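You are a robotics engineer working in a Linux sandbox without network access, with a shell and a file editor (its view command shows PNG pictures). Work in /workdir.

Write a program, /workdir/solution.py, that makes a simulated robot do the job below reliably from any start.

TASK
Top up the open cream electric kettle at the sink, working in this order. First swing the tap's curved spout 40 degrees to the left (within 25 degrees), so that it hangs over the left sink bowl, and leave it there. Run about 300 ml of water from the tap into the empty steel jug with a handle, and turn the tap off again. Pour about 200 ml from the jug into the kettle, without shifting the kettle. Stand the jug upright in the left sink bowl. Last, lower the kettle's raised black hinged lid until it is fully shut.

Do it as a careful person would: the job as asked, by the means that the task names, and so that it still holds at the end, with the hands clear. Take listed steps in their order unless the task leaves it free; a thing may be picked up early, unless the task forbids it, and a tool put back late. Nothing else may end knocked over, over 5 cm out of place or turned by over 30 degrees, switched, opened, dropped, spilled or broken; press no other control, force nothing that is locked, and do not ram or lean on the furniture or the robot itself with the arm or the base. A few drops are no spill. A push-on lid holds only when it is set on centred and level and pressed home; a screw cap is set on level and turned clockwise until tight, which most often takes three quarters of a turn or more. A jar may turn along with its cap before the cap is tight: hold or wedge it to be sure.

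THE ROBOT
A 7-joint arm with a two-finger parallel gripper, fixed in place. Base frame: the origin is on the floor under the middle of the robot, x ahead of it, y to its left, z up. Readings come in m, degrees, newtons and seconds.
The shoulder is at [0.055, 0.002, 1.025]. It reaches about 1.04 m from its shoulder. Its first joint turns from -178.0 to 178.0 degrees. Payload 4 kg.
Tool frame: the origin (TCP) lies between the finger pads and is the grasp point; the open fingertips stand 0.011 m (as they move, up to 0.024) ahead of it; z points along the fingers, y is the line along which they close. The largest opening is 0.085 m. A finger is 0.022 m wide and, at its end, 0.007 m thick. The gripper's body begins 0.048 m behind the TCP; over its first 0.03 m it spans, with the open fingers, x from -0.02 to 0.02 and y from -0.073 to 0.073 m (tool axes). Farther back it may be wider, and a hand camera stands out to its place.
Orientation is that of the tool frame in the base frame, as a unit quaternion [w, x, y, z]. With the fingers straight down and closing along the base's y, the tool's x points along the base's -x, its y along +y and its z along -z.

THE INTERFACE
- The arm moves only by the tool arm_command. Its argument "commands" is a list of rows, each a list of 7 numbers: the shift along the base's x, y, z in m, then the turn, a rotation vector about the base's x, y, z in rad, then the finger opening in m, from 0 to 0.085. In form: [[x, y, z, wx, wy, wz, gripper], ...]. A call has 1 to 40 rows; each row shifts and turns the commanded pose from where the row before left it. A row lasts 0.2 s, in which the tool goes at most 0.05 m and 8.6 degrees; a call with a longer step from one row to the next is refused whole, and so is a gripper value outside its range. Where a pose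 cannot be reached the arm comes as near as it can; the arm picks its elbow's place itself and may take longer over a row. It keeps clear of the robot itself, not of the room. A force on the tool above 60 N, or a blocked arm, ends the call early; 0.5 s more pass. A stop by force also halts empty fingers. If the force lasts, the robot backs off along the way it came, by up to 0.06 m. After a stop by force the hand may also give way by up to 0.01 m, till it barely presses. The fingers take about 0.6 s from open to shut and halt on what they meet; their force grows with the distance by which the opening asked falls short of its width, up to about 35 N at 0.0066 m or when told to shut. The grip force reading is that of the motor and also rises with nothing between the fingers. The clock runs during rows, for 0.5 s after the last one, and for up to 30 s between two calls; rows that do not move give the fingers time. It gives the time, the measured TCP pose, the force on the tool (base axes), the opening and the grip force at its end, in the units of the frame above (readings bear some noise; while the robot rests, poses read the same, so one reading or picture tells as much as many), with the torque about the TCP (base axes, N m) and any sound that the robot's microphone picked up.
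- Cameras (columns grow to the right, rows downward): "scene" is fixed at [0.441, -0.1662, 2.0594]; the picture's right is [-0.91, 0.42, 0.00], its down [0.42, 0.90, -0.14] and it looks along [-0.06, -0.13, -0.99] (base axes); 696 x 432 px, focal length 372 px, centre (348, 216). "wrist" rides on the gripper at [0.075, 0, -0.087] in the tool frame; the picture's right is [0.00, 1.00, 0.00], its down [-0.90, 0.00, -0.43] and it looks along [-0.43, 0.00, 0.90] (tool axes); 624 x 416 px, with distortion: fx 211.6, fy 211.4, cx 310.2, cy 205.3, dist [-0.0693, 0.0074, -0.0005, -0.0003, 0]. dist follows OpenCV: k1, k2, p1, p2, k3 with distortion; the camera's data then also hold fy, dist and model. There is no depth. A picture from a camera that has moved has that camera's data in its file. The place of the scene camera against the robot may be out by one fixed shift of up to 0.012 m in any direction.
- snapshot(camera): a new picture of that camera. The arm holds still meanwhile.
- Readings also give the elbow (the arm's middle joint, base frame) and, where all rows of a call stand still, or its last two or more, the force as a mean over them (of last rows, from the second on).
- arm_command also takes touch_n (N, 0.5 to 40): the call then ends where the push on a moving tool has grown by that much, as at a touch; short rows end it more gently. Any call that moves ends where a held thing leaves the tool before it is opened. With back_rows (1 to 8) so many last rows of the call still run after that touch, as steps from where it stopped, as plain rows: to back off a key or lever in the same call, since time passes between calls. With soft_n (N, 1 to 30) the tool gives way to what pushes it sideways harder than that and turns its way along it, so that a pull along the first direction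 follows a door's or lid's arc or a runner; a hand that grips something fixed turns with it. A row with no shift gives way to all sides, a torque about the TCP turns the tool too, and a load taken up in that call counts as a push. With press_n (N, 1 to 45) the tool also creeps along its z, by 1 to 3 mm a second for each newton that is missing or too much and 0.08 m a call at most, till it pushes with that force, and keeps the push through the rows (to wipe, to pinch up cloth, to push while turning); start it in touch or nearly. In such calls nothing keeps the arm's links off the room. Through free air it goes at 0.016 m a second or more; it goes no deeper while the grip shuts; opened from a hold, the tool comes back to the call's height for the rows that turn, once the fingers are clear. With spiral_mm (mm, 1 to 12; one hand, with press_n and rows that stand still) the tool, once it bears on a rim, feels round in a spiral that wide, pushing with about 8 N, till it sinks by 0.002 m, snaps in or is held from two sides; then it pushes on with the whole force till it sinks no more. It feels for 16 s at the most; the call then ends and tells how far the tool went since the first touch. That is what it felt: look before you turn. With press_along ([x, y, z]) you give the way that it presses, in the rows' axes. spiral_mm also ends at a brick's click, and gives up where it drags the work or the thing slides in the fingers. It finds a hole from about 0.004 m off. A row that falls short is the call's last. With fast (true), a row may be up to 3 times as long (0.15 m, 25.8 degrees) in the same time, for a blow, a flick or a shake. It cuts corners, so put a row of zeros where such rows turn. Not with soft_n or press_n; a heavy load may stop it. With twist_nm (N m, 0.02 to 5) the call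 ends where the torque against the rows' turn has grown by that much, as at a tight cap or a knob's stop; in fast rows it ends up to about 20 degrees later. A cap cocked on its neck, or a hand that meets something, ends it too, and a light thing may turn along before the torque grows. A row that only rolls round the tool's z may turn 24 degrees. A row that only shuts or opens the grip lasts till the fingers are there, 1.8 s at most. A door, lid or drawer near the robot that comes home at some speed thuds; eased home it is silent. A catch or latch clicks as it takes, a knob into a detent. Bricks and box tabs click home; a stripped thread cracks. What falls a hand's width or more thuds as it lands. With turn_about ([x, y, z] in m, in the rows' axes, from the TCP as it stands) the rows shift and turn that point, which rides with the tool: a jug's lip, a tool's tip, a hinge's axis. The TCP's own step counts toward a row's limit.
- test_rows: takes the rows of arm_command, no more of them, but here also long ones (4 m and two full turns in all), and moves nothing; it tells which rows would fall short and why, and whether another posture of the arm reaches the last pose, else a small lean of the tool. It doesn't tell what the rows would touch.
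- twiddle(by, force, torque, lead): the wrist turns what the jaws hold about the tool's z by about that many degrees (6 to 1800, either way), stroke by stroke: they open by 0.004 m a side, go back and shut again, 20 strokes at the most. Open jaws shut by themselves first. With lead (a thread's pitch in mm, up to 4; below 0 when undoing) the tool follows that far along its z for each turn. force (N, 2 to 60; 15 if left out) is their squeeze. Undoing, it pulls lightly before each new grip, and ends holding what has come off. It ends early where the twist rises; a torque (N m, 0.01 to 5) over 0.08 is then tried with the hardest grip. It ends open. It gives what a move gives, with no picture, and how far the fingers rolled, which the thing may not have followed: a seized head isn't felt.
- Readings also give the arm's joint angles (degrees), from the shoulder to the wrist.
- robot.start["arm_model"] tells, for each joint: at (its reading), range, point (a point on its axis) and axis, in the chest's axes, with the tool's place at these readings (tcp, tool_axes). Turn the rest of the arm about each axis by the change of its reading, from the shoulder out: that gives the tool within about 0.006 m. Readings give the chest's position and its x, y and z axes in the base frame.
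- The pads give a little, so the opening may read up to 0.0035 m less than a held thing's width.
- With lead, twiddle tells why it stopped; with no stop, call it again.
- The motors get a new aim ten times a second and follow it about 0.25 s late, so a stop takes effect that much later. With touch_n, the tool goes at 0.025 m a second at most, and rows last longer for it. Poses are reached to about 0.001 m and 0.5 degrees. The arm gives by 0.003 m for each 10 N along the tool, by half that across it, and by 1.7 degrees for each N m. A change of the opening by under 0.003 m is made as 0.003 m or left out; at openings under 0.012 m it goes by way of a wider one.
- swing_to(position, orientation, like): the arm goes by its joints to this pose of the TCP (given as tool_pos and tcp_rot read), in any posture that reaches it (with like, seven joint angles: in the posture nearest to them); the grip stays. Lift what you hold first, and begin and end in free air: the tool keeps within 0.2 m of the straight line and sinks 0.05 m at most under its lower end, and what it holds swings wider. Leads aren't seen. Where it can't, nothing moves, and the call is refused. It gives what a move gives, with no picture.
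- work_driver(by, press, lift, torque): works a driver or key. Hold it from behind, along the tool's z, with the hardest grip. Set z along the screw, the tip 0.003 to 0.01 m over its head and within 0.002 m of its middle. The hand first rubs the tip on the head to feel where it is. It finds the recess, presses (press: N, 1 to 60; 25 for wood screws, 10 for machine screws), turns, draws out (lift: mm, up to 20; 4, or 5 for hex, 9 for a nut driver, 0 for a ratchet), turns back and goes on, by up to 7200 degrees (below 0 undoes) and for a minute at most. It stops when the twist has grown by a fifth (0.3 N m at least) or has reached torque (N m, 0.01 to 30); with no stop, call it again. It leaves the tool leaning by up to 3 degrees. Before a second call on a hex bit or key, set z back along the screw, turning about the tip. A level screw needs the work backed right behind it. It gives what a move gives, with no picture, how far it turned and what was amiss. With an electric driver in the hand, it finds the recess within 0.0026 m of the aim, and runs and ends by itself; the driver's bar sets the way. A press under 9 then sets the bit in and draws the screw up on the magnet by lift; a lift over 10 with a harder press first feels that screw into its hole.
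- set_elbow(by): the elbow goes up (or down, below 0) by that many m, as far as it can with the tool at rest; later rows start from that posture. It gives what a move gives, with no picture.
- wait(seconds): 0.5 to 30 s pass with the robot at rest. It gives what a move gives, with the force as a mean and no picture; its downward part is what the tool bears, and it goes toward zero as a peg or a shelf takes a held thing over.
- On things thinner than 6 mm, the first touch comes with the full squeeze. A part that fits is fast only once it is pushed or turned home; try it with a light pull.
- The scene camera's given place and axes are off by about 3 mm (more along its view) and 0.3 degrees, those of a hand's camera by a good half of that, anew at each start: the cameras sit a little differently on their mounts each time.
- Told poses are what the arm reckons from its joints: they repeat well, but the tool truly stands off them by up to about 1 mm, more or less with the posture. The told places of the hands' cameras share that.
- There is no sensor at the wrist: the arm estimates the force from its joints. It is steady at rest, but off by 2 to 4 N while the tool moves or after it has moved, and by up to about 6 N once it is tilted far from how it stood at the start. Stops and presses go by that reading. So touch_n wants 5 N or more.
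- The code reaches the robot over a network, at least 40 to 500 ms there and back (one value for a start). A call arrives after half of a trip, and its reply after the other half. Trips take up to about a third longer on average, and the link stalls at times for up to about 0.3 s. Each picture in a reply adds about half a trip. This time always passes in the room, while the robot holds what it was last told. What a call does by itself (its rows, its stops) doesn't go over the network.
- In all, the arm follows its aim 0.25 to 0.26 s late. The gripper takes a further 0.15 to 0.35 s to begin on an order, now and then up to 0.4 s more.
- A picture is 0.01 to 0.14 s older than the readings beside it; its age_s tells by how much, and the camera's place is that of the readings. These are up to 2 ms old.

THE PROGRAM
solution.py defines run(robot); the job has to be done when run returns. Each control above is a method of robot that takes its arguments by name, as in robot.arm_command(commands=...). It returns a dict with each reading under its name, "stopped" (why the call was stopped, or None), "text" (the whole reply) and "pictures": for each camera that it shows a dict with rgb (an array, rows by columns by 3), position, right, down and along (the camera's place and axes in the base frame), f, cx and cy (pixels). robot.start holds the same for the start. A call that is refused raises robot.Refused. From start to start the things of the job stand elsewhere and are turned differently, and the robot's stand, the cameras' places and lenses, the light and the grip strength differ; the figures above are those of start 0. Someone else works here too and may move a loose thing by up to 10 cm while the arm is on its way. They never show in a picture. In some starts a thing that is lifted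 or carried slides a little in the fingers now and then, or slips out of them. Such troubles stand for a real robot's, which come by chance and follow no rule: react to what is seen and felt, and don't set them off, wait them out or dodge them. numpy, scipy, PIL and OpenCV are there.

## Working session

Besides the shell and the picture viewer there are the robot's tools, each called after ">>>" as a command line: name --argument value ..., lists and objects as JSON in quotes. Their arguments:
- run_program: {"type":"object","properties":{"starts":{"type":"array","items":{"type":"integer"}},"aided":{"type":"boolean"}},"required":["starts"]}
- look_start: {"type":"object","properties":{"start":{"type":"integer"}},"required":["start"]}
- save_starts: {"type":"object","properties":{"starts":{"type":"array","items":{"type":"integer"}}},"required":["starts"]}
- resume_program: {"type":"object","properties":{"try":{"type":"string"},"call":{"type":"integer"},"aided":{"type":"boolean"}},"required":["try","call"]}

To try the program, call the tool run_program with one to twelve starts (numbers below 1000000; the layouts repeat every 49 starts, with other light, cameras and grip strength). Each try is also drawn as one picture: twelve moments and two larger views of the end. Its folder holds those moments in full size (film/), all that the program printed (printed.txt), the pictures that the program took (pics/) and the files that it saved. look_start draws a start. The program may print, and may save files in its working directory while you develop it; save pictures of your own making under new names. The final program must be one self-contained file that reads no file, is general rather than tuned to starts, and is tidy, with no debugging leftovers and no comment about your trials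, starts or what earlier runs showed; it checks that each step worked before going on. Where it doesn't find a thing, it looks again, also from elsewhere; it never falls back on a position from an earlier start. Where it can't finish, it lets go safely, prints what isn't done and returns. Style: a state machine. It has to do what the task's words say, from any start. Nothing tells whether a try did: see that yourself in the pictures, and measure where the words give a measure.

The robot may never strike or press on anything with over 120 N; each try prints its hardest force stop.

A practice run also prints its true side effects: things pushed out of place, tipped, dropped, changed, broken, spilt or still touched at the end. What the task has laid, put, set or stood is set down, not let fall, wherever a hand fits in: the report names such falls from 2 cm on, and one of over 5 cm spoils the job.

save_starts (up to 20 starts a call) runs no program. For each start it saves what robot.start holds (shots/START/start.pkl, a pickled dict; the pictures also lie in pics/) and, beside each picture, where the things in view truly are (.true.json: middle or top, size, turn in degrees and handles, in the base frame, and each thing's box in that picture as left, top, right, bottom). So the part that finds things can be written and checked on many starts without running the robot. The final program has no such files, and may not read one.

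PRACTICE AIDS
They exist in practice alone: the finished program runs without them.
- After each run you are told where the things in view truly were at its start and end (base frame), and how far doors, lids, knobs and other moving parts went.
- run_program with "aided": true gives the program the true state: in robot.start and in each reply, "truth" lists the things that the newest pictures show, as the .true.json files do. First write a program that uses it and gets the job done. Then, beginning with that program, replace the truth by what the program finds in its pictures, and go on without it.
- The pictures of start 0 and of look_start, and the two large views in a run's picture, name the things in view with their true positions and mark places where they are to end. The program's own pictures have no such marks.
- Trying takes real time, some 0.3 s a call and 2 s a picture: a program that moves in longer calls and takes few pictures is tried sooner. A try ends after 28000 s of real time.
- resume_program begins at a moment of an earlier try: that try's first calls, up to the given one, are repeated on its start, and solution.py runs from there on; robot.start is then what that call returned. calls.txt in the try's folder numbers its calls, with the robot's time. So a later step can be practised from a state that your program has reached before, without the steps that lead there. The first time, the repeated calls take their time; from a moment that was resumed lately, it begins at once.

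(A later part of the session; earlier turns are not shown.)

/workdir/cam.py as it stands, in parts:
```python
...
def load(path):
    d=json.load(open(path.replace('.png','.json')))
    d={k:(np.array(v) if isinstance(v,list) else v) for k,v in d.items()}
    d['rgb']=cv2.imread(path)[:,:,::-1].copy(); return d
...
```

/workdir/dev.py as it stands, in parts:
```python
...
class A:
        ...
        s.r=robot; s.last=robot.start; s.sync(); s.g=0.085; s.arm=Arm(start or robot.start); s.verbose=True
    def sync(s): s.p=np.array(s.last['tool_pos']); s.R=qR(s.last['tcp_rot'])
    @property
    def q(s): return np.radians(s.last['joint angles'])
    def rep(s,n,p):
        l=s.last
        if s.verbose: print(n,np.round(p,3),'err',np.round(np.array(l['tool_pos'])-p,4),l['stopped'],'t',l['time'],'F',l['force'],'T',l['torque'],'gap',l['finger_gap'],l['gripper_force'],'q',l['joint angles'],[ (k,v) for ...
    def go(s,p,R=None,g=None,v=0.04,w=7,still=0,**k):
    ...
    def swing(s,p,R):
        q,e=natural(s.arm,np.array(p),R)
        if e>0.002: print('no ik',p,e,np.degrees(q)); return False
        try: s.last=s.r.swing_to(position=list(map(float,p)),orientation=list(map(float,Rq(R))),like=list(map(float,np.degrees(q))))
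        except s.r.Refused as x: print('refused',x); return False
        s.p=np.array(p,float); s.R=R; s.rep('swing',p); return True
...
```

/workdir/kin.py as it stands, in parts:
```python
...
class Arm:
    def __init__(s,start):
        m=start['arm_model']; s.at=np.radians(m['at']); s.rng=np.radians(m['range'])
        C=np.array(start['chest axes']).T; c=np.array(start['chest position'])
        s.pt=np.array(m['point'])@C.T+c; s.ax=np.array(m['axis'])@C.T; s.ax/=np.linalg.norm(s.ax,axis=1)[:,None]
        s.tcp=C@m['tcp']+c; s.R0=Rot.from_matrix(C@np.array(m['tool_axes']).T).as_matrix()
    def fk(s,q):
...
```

View /workdir/v/m1.png

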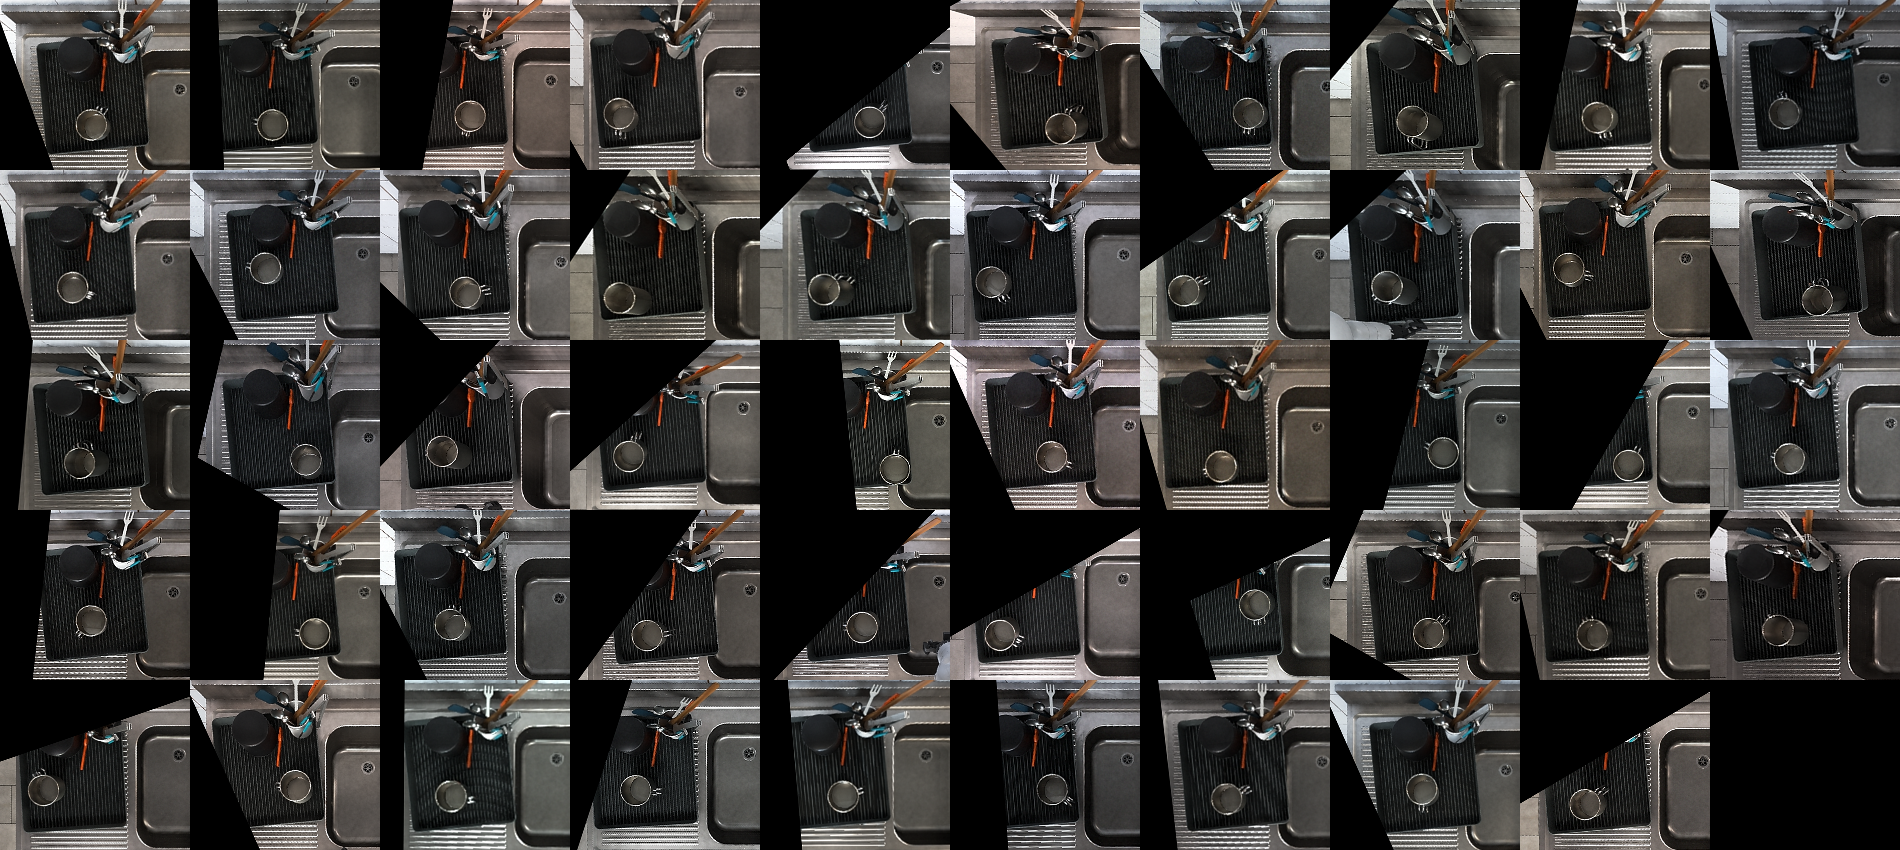

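```bash
cd /workdir; mkdir -p src
cat > src/a_head.py <<'E'
"""Top up the kettle at the sink.

A state machine swings the spout over the left bowl, stands the jug under it, runs the
water in doses that are checked by the level in the jug, pours into the kettle, stands
the jug in the left bowl and shuts the lid. Things are found by fitting their outlines
to the pictures, and every move is rehearsed on a model of the arm and the sink.

Units are m, rad, N, s and ml. The sink's frame has its origin on the floor under the
spout's pivot, x toward the wall and y to the left. Poses are 4 x 4 matrices.
"""
import itertools

import cv2
import numpy as np
from scipy import ndimage, optimize
from scipy.spatial.transform import Rotation

DEG = np.pi / 180
X, Y, Z = np.eye(3)

# The job.
SPOUT_SWING = 40 * DEG
FILL_ML = 300.0
POUR_ML = 200.0

# The sink and the tap, in the sink's frame.
DECK_Z, BOWL_Z, RACK_Z = 0.893, 0.645, 0.910
LEFT_BOWL = (-0.225, 0.2165, 0.253, 0.1985)  # middle x and y, half length and width
RIGHT_BOWL = (-0.2305, -0.2255, 0.2545, 0.1975)
BOWL_CORNER = 0.09
SPOUT_AT_REST = 174.3 * DEG
ARCH_R, ARCH_Z = 0.111, 1.159
STREAM_SLANT = 0.02  # the spray head throws the water this far to the spout's left
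LEVER_PIVOT = np.array([-0.033, -0.010, 0.959])
LEVER_AXIS = np.array([0.9435, 0.3313, 0.0])
LEVER_SHUT = 40 * DEG  # from the vertical

# The jug's frame: origin in the middle of its rim, x toward its handle.
JUG_R, JUG_INNER_R, JUG_HEIGHT, JUG_DEPTH = 0.0555, 0.0525, 0.099, 0.096

# The kettle's frame: origin in the middle of its rim, x toward its hinge.
KETTLE_Z, KETTLE_R, BEAK_R = 0.841, 0.056, 0.077
HINGE = np.array([0.062, 0.0, 0.003])
LID_OPEN = 82 * DEG
LID_R, LID_MIDDLE, LID_LENGTH = 0.058, 0.055, 0.100

# The hand.
WIDE, ASTRIDE, SHUT = 0.085, 0.04, 0.0
CAMERA_PLACE = np.array([0.075, 0.0, -0.087])
CAMERA_PITCH = 25.5 * DEG


class Setback(Exception):
    """A step went wrong; the machine may go on from the state named."""

    def __init__(self, why, state=None):
        super().__init__(why)
        self.state = state


# ---------------------------------------------------------------- geometry

def vec(x, y, z):
    return np.stack(np.broadcast_arrays(x, y, z), -1).astype(float)


def heading(angle):
    return vec(np.cos(angle), np.sin(angle), 0.0)


def bearing(v):
    return np.arctan2(v[..., 1], v[..., 0])


def wrap(angle):
    return (angle + np.pi) % (2 * np.pi) - np.pi


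def norm(v):
    return np.linalg.norm(v, axis=-1)


def shift(p):
    p = np.asarray(p, float)
    pose = np.zeros(p.shape[:-1] + (4, 4)) + np.eye(4)
    pose[..., :3, 3] = p
    return pose


def spin(rotvec):
    rotvec = np.array(rotvec, float)
    pose = shift(np.zeros_like(rotvec))
    matrices = Rotation.from_rotvec(rotvec.reshape(-1, 3)).as_matrix()
    pose[..., :3, :3] = matrices.reshape(rotvec.shape + (3,))
    return pose


def turn(axis, angle):
    return spin(np.asarray(angle)[..., None] * axis)


def planar(x, y, z, yaw):
    return shift(vec(x, y, z)) @ turn(Z, yaw)


def place(pose):
    return pose[..., :3, 3]


def yaw_of(pose):
    return bearing(pose[..., :3, 0])


def tilt_of(pose):
    return np.arccos(np.clip(pose[..., 2, 2], -1, 1))


def inverse(pose):
    return np.linalg.inv(pose)


def carry(pose, points):
    """Points (m, 3) of a frame, seen from outside of it: (..., m, 3)."""
    return points @ np.swapaxes(pose[..., :3, :3], -1, -2) + pose[..., None, :3, 3]


def difference(a, b):
    """The shift and the rotation vector that take pose a to pose b."""
    rotation = b[..., :3, :3] @ np.swapaxes(a[..., :3, :3], -1, -2)
    rotvec = Rotation.from_matrix(rotation.reshape(-1, 3, 3)).as_rotvec()
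    return place(b) - place(a), rotvec.reshape(rotation.shape[:-1])


def blend(a, b, shares):
    """Poses on the way from a to b: (len(shares), ..., 4, 4)."""
    step, rotvec = difference(a, b)
    shares = np.reshape(shares, (-1,) + (1,) * step.ndim)
    poses = spin(shares * rotvec) @ a
    poses[..., :3, 3] = place(a) + shares * step
    return poses


def raised(pose, height):
    return shift(vec(0.0, 0.0, height)) @ pose


def backed(pose, distance):
    return pose @ shift(vec(0.0, 0.0, -distance))


def leaning(point, azimuth, lean):
    """The hand over a point, its fingers swung up by lean toward the azimuth."""
    return shift(point) @ turn(Z, azimuth) @ turn(Y, -lean) @ turn(X, np.pi)


def combinations(*choices):
    return np.array(list(itertools.product(*choices)), float).T


def ring(radius, z=0.0, count=48):
    return radius * heading(np.arange(count) * 2 * np.pi / count) + z * Z


# ---------------------------------------------------------------- the things' shapes

def spout_frame(swing, arc):
    """A frame in the spout's tube: x along it toward the tap, z toward the arch's middle."""
    middle = turn(Z, SPOUT_AT_REST - swing) @ shift([ARCH_R, 0.0, ARCH_Z])
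    return middle @ turn(Y, -np.pi / 2 - arc) @ shift(-ARCH_R * Z)


def stream_foot(swing):
    azimuth = SPOUT_AT_REST - swing
    return 2 * ARCH_R * heading(azimuth) + STREAM_SLANT * heading(azimuth - np.pi / 2)


def lever_frame(opening):
    """A frame at the lever's pivot: x along its rod, z along its axis."""
    upright = shift(LEVER_PIVOT)
    upright[:3, :3] = np.transpose([Z, np.cross(LEVER_AXIS, Z), LEVER_AXIS])
    return upright @ turn(Z, LEVER_SHUT + opening)


def lid_frame(opening):
    """A frame at the kettle's hinge: x along the lid, z out of its top."""
    return shift(HINGE) @ turn(Z, np.pi) @ turn(Y, -opening)


def bowl_depth(points, bowl):
    """How far points lie inside a bowl's outline."""
    beyond = np.abs(points[..., :2] - bowl[:2]) - bowl[2:] + BOWL_CORNER
    return BOWL_CORNER - norm(np.maximum(beyond, 0)) - np.minimum(beyond.max(-1), 0)


def jug_volume(normal, level):
    """The ml in the jug under the plane normal . p = level, in the jug's frame."""
    across = (np.arange(200) + 0.5) / 100 * JUG_INNER_R - JUG_INNER_R
    surface = (level - across * np.hypot(normal[0], normal[1])) / normal[2]
    widths = 2 * np.sqrt(JUG_INNER_R ** 2 - across ** 2)
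    return 1e6 * JUG_INNER_R / 100 * widths @ np.clip(surface + JUG_DEPTH, 0, JUG_DEPTH)


def brim_tilt(volume):
    """The tilt at which the jug holds just so many ml."""
    def excess(tilt):
        normal = np.array([np.sin(tilt), 0.0, np.cos(tilt)])
        return jug_volume(normal, -JUG_INNER_R * np.sin(tilt)) - volume
    return optimize.brentq(excess, 0.0, 89 * DEG)


E
cat > src/c_plan.py <<'E'
# ---------------------------------------------------------------- the arm and the room

def hand_balls(gap):
    """Balls (x, y, z, radius) that cover the fingers, and the rest of the hand."""
    half = gap / 2
    fingers = [(0, side * y, z, radius) for side in (-1, 1) for y, z, radius in [
        (half + 0.003, 0.012, 0.012), (half + 0.005, -0.008, 0.013),
        (half + 0.015, -0.032, 0.018), (0.4 * half + 0.036, -0.055, 0.019),
        (0.047, -0.080, 0.021)]] + [(0, 0, -0.075, 0.027)]
    rest = [(0, 0, z, 0.042) for z in (-0.115, -0.15, -0.185, -0.22, -0.26)] + [
        (0.083, 0, -0.103, 0.024), (0.05, 0, -0.12, 0.018),
        (0.058, 0.027, -0.16, 0.03), (0.058, -0.027, -0.16, 0.03)]
    return np.array(fingers), np.array(rest)


JUG_HANDLE = np.array([[0.070, 0, -0.012], [0.088, 0, -0.022], [0.090, 0, -0.05],
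                       [0.075, 0, -0.075]])
JUG_POINTS = np.vstack([ring(0.055, z, 14) for z in (0, -0.033, -0.066, -0.097)]
                       + [JUG_HANDLE])


class Kinematics:
    """The arm's joints; all methods take any number of postures at once."""

    def __init__(self, start):
        model = start["arm_model"]
        chest = shift(start["chest position"])
        chest[:3, :3] = np.transpose(start["chest axes"])
        self.at = np.radians(model["at"])
        self.low, self.high = np.radians(model["range"]).T
        self.points = carry(chest, np.array(model["point"]))
        axes = np.array(model["axis"]) @ chest[:3, :3].T
        self.axes = axes / norm(axes)[:, None]
        tool = shift(model["tcp"])
        tool[:3, :3] = Rotation.from_matrix(np.transpose(model["tool_axes"])).as_matrix()
        self.tool = chest @ tool
        self.shoulder = self.points[1]
        self.upper_arm = norm(self.points[3] - self.points[1])
        self.forearm = norm(self.points[5] - self.points[3])
        self.hand = norm(place(self.tool) - self.points[5])

    def forward(self, q):
        """The tool's pose, and a point and the direction of each joint's axis."""
        moves = shift(self.points) @ turn(self.axes, q - self.at) @ shift(-self.points)
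        chain = np.stack(list(itertools.accumulate(np.moveaxis(moves, -3, 0), np.matmul)), -3)
        points = (chain[..., :3, :3] @ self.points[..., None])[..., 0] + place(chain)
        axes = (chain[..., :3, :3] @ self.axes[..., None])[..., 0]
        return chain[..., -1, :, :] @ self.tool, points, axes

    def approach(self, q, goal, rounds=3):
        """The posture that the arm's least joint motion leads to, and the error left."""
        for _ in range(rounds):
            tool, points, axes = self.forward(q)
            step, rotvec = difference(tool, goal)
            error = np.concatenate([step, 0.3 * rotvec], -1)
            rates = np.concatenate(
                [np.cross(axes, place(tool)[..., None, :] - points), 0.3 * axes], -1)
            normal = np.swapaxes(rates, -1, -2) @ rates + 1e-4 * np.eye(6)
            q = q + np.clip((rates @ np.linalg.solve(normal, error[..., None]))[..., 0], -0.4, 0.4)
        return q, norm(error)

    def wrist_reach(self, goal):
        return place(backed(goal, self.hand)) - self.shoulder

    def elbow_up(self, goal, flip):
        """The posture with the elbow on top and the wrist bent one way or the other."""
        reach = self.wrist_reach(goal)
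        a, b = self.upper_arm, self.forearm
        span = np.clip(norm(reach), a - b + 1e-3, a + b - 1e-3)
        q = np.zeros(reach.shape[:-1] + (7,))
        q[..., 0] = bearing(reach)
        q[..., 1] = (np.arccos(reach[..., 2] / norm(reach))
                     - np.arccos((a * a + span ** 2 - b * b) / (2 * a * span)))
        q[..., 3] = np.arccos((span ** 2 - a * a - b * b) / (2 * a * b))
        bend = inverse(self.forward(q)[0]) @ goal
        sign = np.where(flip, -1.0, 1.0)
        q[..., 4] = -np.arctan2(-sign * bend[..., 1, 2], -sign * bend[..., 0, 2])
        q[..., 5] = sign * tilt_of(bend)
        q[..., 6] = -np.arctan2(-sign * bend[..., 2, 1], sign * bend[..., 2, 0])
        return self.approach(q, goal, 6)[0]

    def slack(self, q):
        return np.minimum(q - self.low, self.high - q).min(-1)

    def link_balls(self, q):
        """The tool's pose, and balls that cover the arm up to the wrist."""
        tool, points, _ = self.forward(q)
        shoulder, elbow, wrist = (points[..., [joint], :] for joint in (1, 3, 5))
        centres = np.concatenate([
            shoulder + np.linspace(0.3, 1, 5)[:, None] * (elbow - shoulder),
            elbow + np.linspace(0.2, 1, 5)[:, None] * (wrist - elbow)], -2)
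        return tool, centres, np.array([0.06] * 4 + [0.068] + [0.055] * 4 + [0.06])


def rod(a, b, radius):
    a, b = np.array(a, float), np.array(b, float)

    def distance(p):
        share = np.clip((p - a) @ (b - a) / ((b - a) @ (b - a)), 0, 1)
        return norm(p - a - share[:, None] * (b - a)) - radius
    return np.minimum(a, b) - radius, np.maximum(a, b) + radius, distance


def block(low, high, rounding=0.0):
    """A box whose upright edges are rounded; with full rounding, a drum."""
    low, high = np.array(low, float), np.array(high, float)

    def distance(p):
        beyond = np.abs(p - (low + high) / 2) - (high - low) / 2
        flat = beyond[:, :2] + rounding
        side = norm(np.maximum(flat, 0)) + np.minimum(flat.max(-1), 0) - rounding
        both = np.stack([side, beyond[:, 2]], -1)
        return norm(np.maximum(both, 0)) + np.minimum(both.max(-1), 0)
    return low, high, distance


def drum(top, radius, height):
    return block(top - [radius, radius, height], top + [radius, radius, 0], radius)


def counter():
    low, high, solid = block([-0.555, -0.5, 0], [0.15, 0.93, DECK_Z + 0.012])

    def distance(p):
        inside = np.maximum(bowl_depth(p, LEFT_BOWL), bowl_depth(p, RIGHT_BOWL)) - 0.012
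        hollow = np.minimum(np.hypot(inside, np.maximum(p[:, 2] - high[2], 0)),
                            p[:, 2] - BOWL_Z)
        return np.where(inside > 0, hollow, solid(p))
    return low, high, distance


class Room:
    """What is known of the room. The poses are in the base frame."""

    def __init__(self):
        self.sink = None
        self.swing = 0.0
        self.jug = None
        self.kettle = None
        self.lid = LID_OPEN

    def spout_line(self):
        arch = place(spout_frame(self.swing, np.linspace(0, np.pi, 9)))
        return np.vstack([arch[0] - 0.11 * Z, arch, [0.0, 0.0, 1.0]])

    def obstacles(self):
        """Name: (frame, shapes in that frame)."""
        line = self.spout_line()
        lever = carry(lever_frame(0.0), np.array([[0, 0, 0], [0.09, 0, 0]]))
        things = {
            "mast": (np.eye(4), [rod([-0.05, 0.17, 0.75], [-0.05, 0.17, 1.6], 0.03),
                                 rod([-0.05, 0.17, 1.6], [-0.05, 0.17, 1.7], 0.1),
                                 rod([0.06, 0, 0.75], [0.06, 0, 0.93], 0.05)]),
            "furniture": (self.sink, [
                counter(), block([0.13, -0.6, 0], [0.5, 1.5, 2.5]),
                block([-1.5, -1.2, 0], [0.5, -0.75, 2.5])]),
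            "rack": (self.sink, [
                block([-0.40, 0.34, 0.89], [0.06, 0.92, 0.953]),
                block([-0.11, 0.57, 0.9], [0.06, 0.85, 1.04], 0.07),
                block([-0.08, 0.29, 0.9], [0.13, 0.65, 1.19], 0.06),
                block([0.0, 0.2, 1.1], [0.13, 0.55, 1.29])]),
            "tap": (self.sink, [
                rod([0, 0, 0.89], [0, 0, 0.99], 0.025), rod(line[0], line[0] + 0.02 * Z, 0.026),
                block([0.025, -0.195, 0.89], [0.085, -0.092, 1.147], 0.02)]),
            "spout": (self.sink, [rod(a, b, 0.014) for a, b in zip(line, line[1:])]),
            "lever": (self.sink, [rod(*lever, 0.006), rod(lever[0], [0, 0, 0.959], 0.022)])}
        if self.jug is not None:
            things["jug"] = (self.jug, [drum(np.zeros(3), JUG_R + 0.002, JUG_HEIGHT),
                                        rod(JUG_HANDLE[0], JUG_HANDLE[2], 0.016)])
        if self.kettle is not None:
            things["kettle"] = (self.kettle, [
                drum(0.002 * Z, 0.06, 0.1), drum(-0.05 * Z, 0.07, 0.15),
                rod([-0.04, 0, -0.01], [-0.068, 0, -0.01], 0.013),
                rod([0.07, 0, -0.01], [0.125, 0, -0.03], 0.022),
                rod([0.125, 0, -0.03], [0.12, 0, -0.16], 0.022)])
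            things["lid"] = (self.kettle @ lid_frame(self.lid), [
                block([-0.004, -0.06, -0.008], [LID_LENGTH + 0.002, 0.06, 0.012], 0.03),
                rod([0.075, 0, 0.01], [0.075, 0, 0.024], 0.014)])
        return things

    def clearance(self, centres, radii, ignored=()):
        """The least gap between balls (..., m) and the room, counted up to 0.05 m."""
        points = centres.reshape(-1, 3)
        least = np.full(len(points), 0.12)
        for name, (frame, shapes) in self.obstacles().items():
            if name in ignored:
                continue
            local = carry(inverse(frame), points)
            low = np.min([shape[0] for shape in shapes], 0) - 0.12
            high = np.max([shape[1] for shape in shapes], 0) + 0.12
            near = np.flatnonzero(((local > low) & (local < high)).all(-1))
            local = local[near]
            least[near] = np.min([least[near]] + [shape[2](local) for shape in shapes], 0)
        return np.minimum((least.reshape(centres.shape[:-1]) - radii).min(-1), 0.05)

    def hand_clearance(self, tool, gap, grip=None, touching=()):
        """grip is the held jug's pose in the tool frame; the fingers may meet what is named."""
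        fingers, rest = hand_balls(gap)
        gone = () if grip is None else ("jug",)
        least = np.minimum(
            self.clearance(carry(tool, fingers[:, :3]), fingers[:, 3], gone + touching),
            self.clearance(carry(tool, rest[:, :3]), rest[:, 3], gone))
        if grip is not None:
            least = np.minimum(least, self.clearance(carry(tool @ grip, JUG_POINTS), 0.004, gone))
        return least


class Rehearsal:
    """Many ways of doing a step, played through at once; those that fail drop out."""

    def __init__(self, arm, cost, entry=None):
        """They begin in the arm's present posture, or in fresh ones at the entry poses."""
        self.kinematics, self.room = arm.kinematics, arm.room
        self.count = len(cost)
        if entry is None:
            self.ways = np.arange(self.count)
            self.q = np.tile(arm.joints, (self.count, 1))
            self.tool = np.tile(arm.aim, (self.count, 1, 1))
        else:
            self.ways = np.tile(np.arange(self.count), 2)
            self.tool = self.own(entry)
            self.q = self.kinematics.elbow_up(self.tool, np.repeat([False, True], self.count))
        self.first = self.q
        self.cost = cost[self.ways] + 0.1 * norm(self.q - arm.joints)
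        if entry is not None:
            self.keep(self.kinematics.slack(self.q) > 4 * DEG)

    def own(self, poses):
        return np.broadcast_to(poses, (self.count, 4, 4))[self.ways]

    def keep(self, good):
        self.ways, self.q, self.first, self.tool, self.cost = (
            values[good] for values in (self.ways, self.q, self.first, self.tool, self.cost))

    def follow(self, route, gap, grip=None, touching=(), margin=0.008):
        """Play straight moves through the route's poses."""
        for goal in route:
            if not len(self.ways):
                break
            goal = self.own(goal)
            step, rotvec = difference(self.tool, goal)
            count = int(max(norm(step).max() / 0.03, norm(rotvec).max() / (8 * DEG))) + 1
            postures, errors = [self.q], []
            for pose in blend(self.tool, goal, np.arange(1, count + 1) / count):
                q, error = self.kinematics.approach(postures[-1], pose)
                postures.append(q)
                errors.append(error)
            travel = np.abs(np.diff(postures, axis=0)).max(-1)
            postures = np.array(postures[1:])
            tool, centres, radii = self.kinematics.link_balls(postures)
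            held = None if grip is None else self.own(grip)
            clear = np.minimum(
                self.room.clearance(centres, radii, () if grip is None else ("jug",)),
                self.room.hand_clearance(tool, gap, held, touching)).min(0)
            slack = self.kinematics.slack(postures).min(0)
            self.q, self.tool = postures[-1], goal
            self.cost = (self.cost + 0.15 * travel.sum(0) + (np.maximum(0.03 - clear, 0) / 0.02) ** 2
                         + (np.maximum(15 * DEG - slack, 0) / (12 * DEG)) ** 2)
            self.keep((np.max(errors, 0) < 0.002) & (clear > margin) & (slack > 3 * DEG)
                      & (travel.max(0) < 0.45))
        return self

    def best(self, purpose):
        """The number of the best way, and the posture that it begins in."""
        if not len(self.ways):
            raise Setback("found no clear way to " + purpose)
        winner = np.argmin(self.cost)
        return self.ways[winner], self.first[winner]


class Arm:
    """Moves the robot and keeps its latest readings."""

    def __init__(self, robot, room):
        self.robot, self.room = robot, room
        self.kinematics = Kinematics(robot.start)
        self.reading = robot.start
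        self.aim = self.tool
        self.gap = WIDE
        self.random = np.random.default_rng(0)

    @property
    def joints(self):
        return np.radians(self.reading["joint angles"])

    @property
    def tool(self):
        pose = shift(self.reading["tool_pos"])
        pose[:3, :3] = Rotation.from_quat(np.roll(self.reading["tcp_rot"], -1)).as_matrix()
        return pose

    @property
    def width(self):
        return self.reading["finger_gap"]

    def run_rows(self, poses, **options):
        """One row to each pose. Tells whether the rows were stopped early."""
        for first in range(0, len(poses), 40):
            part = np.array([self.aim, *poses[first:first + 40]])
            rows = np.column_stack([*difference(part[:-1], part[1:]),
                                    np.full(len(part) - 1, self.gap)])
            self.reading = self.robot.arm_command(commands=rows.tolist(), **options)
            self.aim = part[-1]
            if self.reading["stopped"] or norm(place(self.tool) - place(self.aim)) > 0.012:
                self.aim = self.tool
                return True
        return False

    def rows_through(self, route, speed, spin_rate):
        """Rows along straight lines through the route, easing in and out."""
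        corners = np.array([self.aim, *route])
        step, rotvec = difference(corners[:-1], corners[1:])
        lengths = np.maximum(norm(step) / speed, norm(rotvec) / spin_rate) / 0.2 + 1e-6
        marks = np.concatenate([[0], np.cumsum(lengths)])
        count = int(marks[-1]) + 3
        pace = np.minimum(np.minimum(np.arange(count), np.arange(count)[::-1]) + 1, 3)
        poses = []
        for mark in np.cumsum(pace) / pace.sum() * marks[-1]:
            leg = min(np.searchsorted(marks, mark) - 1, len(lengths) - 1)
            share = (mark - marks[leg]) / lengths[leg]
            poses.append(blend(corners[leg], corners[leg + 1], [share])[0])
        return poses

    def move(self, *route, speed=0.2, spin_rate=35 * DEG):
        if self.run_rows(self.rows_through(route, speed, spin_rate)):
            raise Setback(f"a move fell short ({self.reading['stopped']})")

    def feel(self, *route, force, speed=0.025):
        """Move slowly until something is touched. Tells whether it was."""
        return self.run_rows(self.rows_through(route, speed, 20 * DEG), touch_n=force)

    def set_gap(self, gap):
        self.gap = gap
        self.run_rows([self.aim] * 3)

    def pause(self, seconds):
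        self.reading = self.robot.wait(seconds=seconds)

    def joint_line_clearance(self, a, b):
        count = int(np.abs(b - a).max() / (3 * DEG)) + 2
        postures = np.linspace(a, b, count)
        tool, centres, radii = self.kinematics.link_balls(postures)
        clear = np.minimum(self.room.clearance(centres, radii),
                           self.room.hand_clearance(tool, self.gap))
        folded = norm(place(tool) - self.kinematics.shoulder) < 0.25
        return np.where(folded, -1.0, clear)

    def joint_line_is_clear(self, a, b):
        """Only next to its ends may a line be as tight as they are."""
        clear = self.joint_line_clearance(a, b)
        steps = np.arange(len(clear))
        need = np.minimum(clear[0] + 0.002 * steps, clear[-1] + 0.002 * steps[::-1]) - 0.003
        return bool((clear >= np.minimum(need, 0.035)).all())

    def joint_route(self, goal):
        """Corners of a clear path in joint space, by way of higher postures where need be."""
        start = self.joints
        if self.joint_line_is_clear(start, goal):
            return [goal]
        lift = np.array([0, -1.0, 0, -0.6, 0, 0, 0])
        for spread in np.linspace(0.1, 0.9, 300):
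            shares = np.sort(self.random.uniform(0, 1, self.random.integers(1, 3)))
            stops = [np.clip(start + share * (goal - start) + self.random.uniform(0, spread) * lift
                             + self.random.normal(0, spread / 2, 7),
                             self.kinematics.low + 0.1, self.kinematics.high - 0.1)
                     for share in shares] + [goal]
            if all(self.joint_line_is_clear(a, b) for a, b in zip([start] + stops, stops)):
                return stops
        raise Setback("found no clear way across")

    def swing_pieces(self, a, b):
        """Cut a line in joint space into pieces along which the tool goes nearly straight."""
        track = place(self.kinematics.forward(np.linspace(a, b, 11))[0])
        bulge = norm(track - np.linspace(track[0], track[-1], 11)).max()
        sag = min(track[0, 2], track[-1, 2]) - track[:, 2].min()
        if bulge < 0.1 and sag < 0.025:
            return [b]
        return self.swing_pieces(a, (a + b) / 2) + self.swing_pieces((a + b) / 2, b)

    def transfer(self, posture, pose):
        """Take the empty hand to a pose in the given posture."""
        corners = [self.joints] + self.joint_route(posture)
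        stops = [q for a, b in zip(corners, corners[1:]) for q in self.swing_pieces(a, b)]
        goals = [self.kinematics.forward(q)[0] for q in stops[:-1]] + [pose]
        for q, goal in zip(stops, goals):
            quaternion = np.roll(Rotation.from_matrix(goal[:3, :3]).as_quat(), 1)
            self.reading = self.robot.swing_to(position=place(goal).tolist(),
                                               orientation=quaternion.tolist(),
                                               like=np.degrees(q).tolist())
            self.aim = goal
            if self.reading["stopped"] or norm(place(self.tool) - place(goal)) > 0.01:
                self.aim = self.tool
                raise Setback(f"a swing fell short ({self.reading['stopped']})")


E
```

```text
(no output)
```

```bash
cd /workdir; cat > src/d_ways.py <<'E'
# ---------------------------------------------------------------- ways of doing the steps

CARRY_Z = 1.08  # the jug's rim, when its foot clears the rack, the deck and the lid
GATE = np.array([-0.30, 0.18])  # where the jug passes in and out of the left bowl
PINCH_R, PINCH_DEPTH = 0.053, 0.015
OVER_RIM = 0.07


def outward(arm, point):
    return bearing(point - arm.kinematics.shoulder)


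def plan_view(arm, target, distance, slant):
    """A pose from which the hand's camera sees a target, above the fingers in its picture."""
    aside, steeper = combinations(np.arange(-60, 61, 15) * DEG, [0, -8 * DEG, 8 * DEG, 16 * DEG])
    azimuth, angle = outward(arm, target) + aside, slant + steeper
    eye = target + distance * (np.cos(angle)[:, None] * Z - np.sin(angle)[:, None] * heading(azimuth))
    poses = leaning(eye, azimuth, angle + CAMERA_PITCH - 8 * DEG) @ shift(-CAMERA_PLACE)
    trial = Rehearsal(arm, np.abs(aside) + 8 * np.abs(steeper), poses)
    way, posture = trial.follow([poses], arm.gap, margin=0.012).best("a place to look from")
    return posture, poses[way]


def plan_swing(arm):
    """The posture to begin in, and the hand's poses along the spout's swing."""
    room = arm.room
    arc, pitch = combinations(np.array([15, 30, 45, 60]) * DEG, np.array([-15, 0, 15]) * DEG)
    before = room.swing
    swings = np.linspace(before, SPOUT_SWING, 9)
    grips = [backed(room.sink @ spout_frame(swing, arc) @ turn(Y, pitch), 0.003) for swing in swings]
    trial = Rehearsal(arm, np.abs(pitch) + np.abs(arc - 30 * DEG), backed(grips[0], 0.08))
    for room.swing, grip in zip([*swings, swings[-1]], [*grips, backed(grips[-1], 0.08)]):
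        trial.follow([grip], 0.06, touching=("spout",))
    room.swing = before
    way, posture = trial.best("swing the spout")
    return posture, [grip[way] for grip in grips]


def lever_grip(room, pitch, opening):
    return backed(room.sink @ lever_frame(opening) @ shift(0.075 * X) @ turn(Y, -pitch), 0.008)


def plan_lever(arm, widest):
    """The posture to begin in, and the hand's pitch against the lever's axis."""
    pitch = np.array([15, 25, 35, 45, 55]) * DEG
    shut, opened = (lever_grip(arm.room, pitch, opening) for opening in (0.0, widest))
    trial = Rehearsal(arm, 2 * np.abs(pitch - 30 * DEG), backed(shut, 0.09))
    trial.follow([shut], 0.03, touching=("lever",), margin=0.002)
    trial.follow([opened, shut], 0.01, touching=("lever",), margin=0.002)
    way, posture = trial.best("the tap's lever")
    return posture, pitch[way]


def pinch(jug, azimuth, side, lean):
    """The hand with a finger on each face of the jug's wall, to its left or right."""
    spot = np.asarray(side)[..., None] * PINCH_R * heading(azimuth + np.pi / 2) - PINCH_DEPTH * Z
    return leaning(place(jug) + spot, azimuth, lean)


def pinch_choices(arm):
    """Azimuth, side, lean and cost of the pinches that keep off the jug's handle."""
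    jug = arm.room.jug
    aside, side, lean = combinations(np.arange(-60, 61, 12) * DEG, [-1, 1],
                                     np.array([20, 30, 40, 48]) * DEG)
    azimuth = outward(arm, place(jug)) + aside
    free = np.abs(wrap(azimuth + side * np.pi / 2 - yaw_of(jug))) > 55 * DEG
    cost = 0.3 * np.abs(aside) + 2 * np.abs(lean - 28 * DEG)
    return azimuth[free], side[free], lean[free], cost[free]


def rehearse_pinch(arm, cost, pinches):
    trial = Rehearsal(arm, cost, raised(pinches, OVER_RIM))
    return trial.follow([pinches], ASTRIDE, touching=("jug",))


def upright(room, spot, z, yaw):
    """The jug's pose over a spot in the sink's frame; its yaw is in the base frame."""
    spot = np.asarray(spot)
    return shift(place(room.sink @ shift(vec(spot[..., 0], spot[..., 1], z)))) @ turn(Z, yaw)


def way_down(room, jug, spot, yaw):
    """The jug's poses from where it hangs to just over a spot on the left bowl's floor."""
    low = BOWL_Z + JUG_HEIGHT
    landing = [upright(room, spot, low + 0.04, yaw), upright(room, spot, low + 0.015, yaw)]
    if np.min(place(jug)[..., 2]) < DECK_Z:
        return landing
    return [upright(room, GATE, CARRY_Z, yaw), upright(room, GATE + [0.03, 0], 0.87, yaw)] + landing


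def lift_height(jug):
    return 0.075 if place(jug)[2] > DECK_Z else 0.04


def plan_fetch(arm, spot):
    """The posture to begin in, and a pinch with which the jug can be stood on the spot."""
    room = arm.room
    azimuth, side, lean, cost = (np.repeat(values, 5) for values in pinch_choices(arm))
    aside = np.resize(np.array([-30, -15, 0, 15, 30]) * DEG, len(cost))
    yaw = yaw_of(room.jug) + yaw_of(room.sink) + aside - azimuth
    pinches = pinch(room.jug, azimuth, side, lean)
    grip = inverse(pinches) @ room.jug
    lifted = raised(room.jug, lift_height(room.jug))
    trial = rehearse_pinch(arm, cost + 0.3 * np.abs(aside), pinches)
    trial.follow([raised(pinches, lift_height(room.jug))], SHUT, touching=("jug",))
    trial.follow([jug @ inverse(grip) for jug in way_down(room, lifted, spot, yaw)], SHUT, grip)
    way, posture = trial.best("fetch the jug")
    return posture, pinches[way]


def plan_set_down(arm, grip, spots):
    """The hand's route for standing the held jug on one of the spots, best on the first."""
    room = arm.room
    choice, aside = combinations(range(len(spots)), np.arange(-60, 61, 10) * DEG)
    hand_yaw = bearing(inverse(grip)[:3, 0])
    route = [jug @ inverse(grip) for jug in way_down(
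        room, arm.aim @ grip, np.array(spots)[choice.astype(int)], yaw_of(room.sink) + aside - hand_yaw)]
    trial = Rehearsal(arm, 0.3 * choice + 0.3 * np.abs(aside)).follow(route, SHUT, grip, margin=0.004)
    trial.follow([raised(route[-1], -0.015), raised(route[-1], 0.05)], ASTRIDE, touching=("jug",),
                 margin=0.002)
    way, _ = trial.best("set the jug down")
    return [pose[way] for pose in route]


def pouring(lip, azimuth, around, tilt):
    """The jug tipped toward an azimuth, with the rim's point at an angle around it as its lip."""
    return (shift(lip) @ turn(Z, azimuth) @ turn(Y, tilt) @ shift(-JUG_R * X) @ turn(Z, -around))


class Pours:
    """Random ways to pour into the kettle, each with one of the grips given."""

    FIRST_TILT, LAST_TILT = 40 * DEG, 77 * DEG

    def __init__(self, arm, grips, cost, count=12000, kept=220):
        self.room = room = arm.room
        draw = arm.random.uniform
        self.choice = arm.random.integers(len(grips), size=count)
        self.grip = grips[self.choice]
        from_fingers = draw(70 * DEG, 290 * DEG, count)
        self.around = bearing(place(inverse(self.grip))) + from_fingers
        self.azimuth = draw(-np.pi, np.pi, count)
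        drop = draw(0.05, 0.12, count)
        self.lip = place(room.kettle) - 0.014 * heading(self.azimuth) + drop[:, None] * Z
        self.height = draw(0.04, 0.12, count)
        self.cost = cost[self.choice] + 25 * (drop - 0.05)
        self.keep(np.abs(wrap(self.around)) > 50 * DEG)
        past_lid = np.abs(wrap(self.azimuth - yaw_of(room.kettle))) < 115 * DEG
        self.keep(past_lid)
        for hand in (self.hand(self.FIRST_TILT), self.hand(self.LAST_TILT), self.hover()):
            span = norm(arm.kinematics.wrist_reach(hand))
            self.cost = self.cost + np.where(span < 0.725, (np.maximum(span - 0.67, 0) / 0.06) ** 2, np.inf)
        self.keep(np.isfinite(self.cost))
        self.keep(np.argsort(self.cost)[:2500])
        for tilt in (self.FIRST_TILT, 60 * DEG, self.LAST_TILT):
            clear = room.hand_clearance(self.hand(tilt), SHUT, self.grip)
            self.cost = self.cost + (np.maximum(0.02 - clear, 0) / 0.015) ** 2
            self.keep(clear > 0.008)
        self.keep(np.argsort(self.cost + draw(0, 1, len(self.cost)))[:kept])

    def keep(self, which):
        for name in ("choice", "grip", "around", "azimuth", "lip", "height", "cost"):
            setattr(self, name, getattr(self, name)[which])

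    def hand(self, tilt):
        return pouring(self.lip, self.azimuth, self.around, tilt) @ inverse(self.grip)

    def hover(self):
        lip = self.lip + self.height[..., None] * Z
        return pouring(lip, self.azimuth, self.around, 30 * DEG) @ inverse(self.grip)

    def way_there(self, jug):
        """The hand's route from a jug that hangs in or over the left bowl to the first tilt."""
        yaw = yaw_of(jug)
        halfway = yaw + wrap(self.azimuth - self.around - yaw) / 2
        jugs = [upright(self.room, GATE, CARRY_Z, yaw),
                upright(self.room, [-0.34, -0.05], CARRY_Z, halfway)]
        if np.min(place(jug)[..., 2]) < DECK_Z:
            jugs.insert(0, upright(self.room, GATE + [0.03, 0], 0.87, yaw))
        return [pose @ inverse(self.grip) for pose in jugs] + [self.hover(), self.hand(self.FIRST_TILT)]

    def rehearse(self, trial, jug):
        tilts = [self.hand(tilt) for tilt in np.linspace(self.FIRST_TILT, self.LAST_TILT, 4)[1:]]
        return trial.follow(self.way_there(jug) + tilts, SHUT, self.grip, margin=0.006)


def plan_take(arm):
    """The posture to begin in, and a pinch with which the jug can be poured from."""
    jug = arm.room.jug
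    azimuth, side, lean, cost = pinch_choices(arm)
    pinches = pinch(jug, azimuth, side, lean)
    trial = rehearse_pinch(arm, cost, pinches)
    trial.best("the jug")
    pinches = pinches[trial.ways]
    pours = Pours(arm, inverse(pinches) @ jug, trial.cost)
    pinches = pinches[pours.choice]
    trial = rehearse_pinch(arm, pours.cost, pinches)
    way, posture = pours.rehearse(trial, jug).best("pour into the kettle")
    return posture, pinches[way]


def plan_pour(arm, grip):
    """The best way to pour with the jug as it is held."""
    pours = Pours(arm, grip[None], np.zeros(1))
    way, _ = pours.rehearse(Rehearsal(arm, pours.cost), arm.aim @ grip).best("pour into the kettle")
    pours.keep(way)
    return pours


def plan_lid(arm):
    """The posture to begin in, and the route on which the shut fingertips stroke the lid down."""
    room = arm.room
    aside, lean, side, early = combinations(
        np.arange(-75, 76, 15) * DEG, np.array([0, 10, 20, 30, 40]) * DEG, [-1, 1],
        np.array([14, 26, 38]) * DEG)
    azimuth = outward(arm, place(room.kettle)) + aside

    def fingertips_at(opening):
        spot = room.kettle @ lid_frame(opening) @ shift(vec(0.07, 0.035 * side, 0.02))
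        return backed(leaning(place(spot), azimuth, lean), 0.012)
    route = [fingertips_at(share * (room.lid + early) + (1 - share) * 8 * DEG)
             for share in np.linspace(1, 0, 11)]
    entry = backed(route[0], 0.07)
    trial = Rehearsal(arm, 0.3 * np.abs(aside) + 2 * lean + early, entry).follow(route[:1], SHUT)
    before = room.lid
    for share, pose in zip(np.linspace(1, 0, 11)[1:], route[1:]):
        room.lid = share * before
        trial.follow([pose], SHUT, touching=("lid",), margin=0.004)
    room.lid = before
    way, posture = trial.best("the kettle's lid")
    return posture, [entry[way]] + [pose[way] for pose in route]


E
cat > build.sh <<'E'
cd /workdir; cat src/*.py > sol.py
E
cat > mock.py <<'E'
import pickle,json,time,sys,numpy as np
import sol
from sol import *
np.set_printoptions(precision=3,suppress=True,linewidth=200)
def T(truth):
    d={t['name']:t for t in truth}; o={}
    if 'tap spout' in d and 'left sink bowl' in d: o['sink']=planar(*d['tap spout']['pivot'][:2],0,(d['left sink bowl']['yaw']+90)*DEG)
    if 'steel jug' in d:
        j=d['steel jug']; c=j['centre']+0.0185*heading(j['yaw']*DEG); o['jug']=planar(c[0],c[1],c[2]+0.049,j['yaw']*DEG+np.pi)
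    if 'kettle' in d:
        j=d['kettle']; c=j['centre']-0.032*heading(j['yaw']*DEG); o['kettle']=planar(c[0],c[1],KETTLE_Z,j['yaw']*DEG)
    return o
def truth(s): return json.load(open(f'/workdir/shots/{s%49}/pics/000_scene.true.json'))['things']
class Mock:
    def __init__(s,k):
        s.start=pickle.load(open(f'/workdir/shots/{k}/start.pkl','rb')); s.k=Kinematics(s.start); s.q=np.radians(s.start['joint angles']); s.aim=s.k.forward(s.q)[0]; s.t=0; s.n=0
    def read(s):
        P=s.k.forward(s.q)[0]; s.n+=1
        return {'stopped':None,'time':s.t,'tool_pos':place(P),'tcp_rot':np.roll(Rotation.from_matrix(P[:3,:3]).as_quat(),1),'joint angles':np.degrees(s.q),'finger_gap':0.007}
    def arm_command(s,commands,**k):
        for r in commands:
            assert norm(np.array(r[:3]))<=0.05 and norm(np.array(r[3:6]))<=8.6*DEG
            p=place(s.aim)+r[:3]; s.aim=spin(r[3:6])@s.aim; s.aim[:3,3]=p; s.q=np.clip(s.k.approach(s.q,s.aim)[0],s.k.low,s.k.high); s.t+=0.2
        s.t+=0.6; return s.read()
    def swing_to(s,position,orientation,like):
        s.aim=shift(position); s.aim[:3,:3]=Rotation.from_quat(np.roll(orientation,-1)).as_matrix()
        q=s.k.approach(np.radians(like),s.aim)[0]; s.t+=1+np.abs(q-s.q).max()/0.5; s.q=q; return s.read()
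def whole(k,rand=False):
    m=Mock(k); room=Room(); t=T(truth(k)); room.sink,room.jug,room.kettle=t['sink'],t['jug'],t['kettle']; arm=Arm(m,room); log=[]
    if rand:
        r=np.random.default_rng(rand); room.kettle=room.sink@planar(r.uniform(-.39,-.12),r.uniform(-.32,-.13),KETTLE_Z,r.uniform(-3.14,3.14)); room.jug=room.sink@planar(r.uniform(-.33,-.17),r.uniform(.42,.77),1.009,r.uniform(-3.14,3.14))
    st='view'
    try:
        arm.transfer(*plan_view(arm,place(room.sink@shift([-0.25,-0.22,0.84])),0.36,5*DEG)); log.append(m.n)
        st='swing'; q,g=plan_swing(arm); arm.gap=0.06; arm.transfer(q,backed(g[0],0.08)); arm.move(*g,backed(g[-1],0.08)); room.swing=SPOUT_SWING
        st='view2'; arm.gap=WIDE; arm.transfer(*plan_view(arm,place(room.jug),0.24,8*DEG))
        st='fetch'; spot=stream_foot(room.swing)[:2]; q,p=plan_fetch(arm,spot); arm.gap=ASTRIDE; arm.transfer(q,raised(p,OVER_RIM)); arm.move(p,raised(p,0.075)); grip=inverse(p)@room.jug
        st='down'; r=plan_set_down(arm,grip,[spot]); arm.move(*r,raised(r[-1],-0.015)); room.jug=arm.aim@grip; arm.move(raised(arm.aim,0.07))
        st='lever'; q,pitch=plan_lever(arm,30*DEG); arm.gap=0.03; arm.transfer(q,backed(lever_grip(room,pitch,0.),0.09)); log.append(round(pitch/DEG))
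        st='view3'; arm.gap=WIDE; arm.transfer(*plan_view(arm,place(room.jug),0.17,25*DEG))
        st='take'; t0=time.time(); q,p=plan_take(arm); log.append('%.1fs'%(time.time()-t0)); arm.gap=ASTRIDE; arm.transfer(q,raised(p,OVER_RIM)); arm.move(p,raised(p,0.04)); grip=inverse(p)@room.jug
        st='pour'; P=plan_pour(arm,grip); r=P.way_there(arm.aim@grip); arm.move(*r,P.hand(55*DEG),P.hand(72*DEG))
        log.append('lean %.0f drop %.3f gam %.0f vsLid %.0f'%(180-tilt_of(p)/DEG,P.lip[2]-KETTLE_Z,wrap(P.around-bearing(place(inverse(grip))))/DEG,wrap(P.azimuth-yaw_of(room.kettle))/DEG)); log.append((m.q/DEG).round())
        arm.move(P.hand(55*DEG),*r[::-1][:3])
        st='stand'; r=plan_set_down(arm,grip,[(-.27,.2),(-.24,.19),(-.21,.19)]); arm.move(*r,raised(r[-1],-0.015)); room.jug=arm.aim@grip; arm.move(raised(arm.aim,0.07))
        st='lid'; q,r=plan_lid(arm); arm.gap=SHUT; arm.transfer(q,r[0]); arm.move(*r); log.append('lidlean %.0f'%(180-tilt_of(r[0])/DEG))
        st='ok'
    except Setback as e: log.append('FAIL '+st+': '+str(e))
    print(k,rand,'t=%.0f'%m.t,*log,flush=True)
if __name__=='__main__':
    for k in eval(sys.argv[1]): whole(*(k if isinstance(k,tuple) else (k,)))
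E
sh build.sh; export OMP_NUM_THREADS=1; time python3 mock.py "range(4)"
```

```text
0 False t=61 2 25 0.9s lean 30 drop 0.117 gam -140 vsLid -67 [-93.  56.  13.  42. -65.  92. -18.] FAIL lid: found no clear way to the kettle's lid
1 False t=70 2 25 1.9s lean 20 drop 0.106 gam 161 vsLid 23 [-104.   43.  -33.  106.   -4.  -44.  -42.] lidlean 0
2 False t=71 4 25 0.2s lean 20 drop 0.099 gam 148 vsLid -9 [-102.   76.  -34.   32.  -51.   83.   48.] lidlean 20
3 False t=69 2 25 2.1s lean 30 drop 0.105 gam 140 vsLid -5 [-44.  33.  36.  96.  51.  33.  21.] lidlean 0
real	0m19.921s
user	0m19.264s
sys	0m0.544s
```

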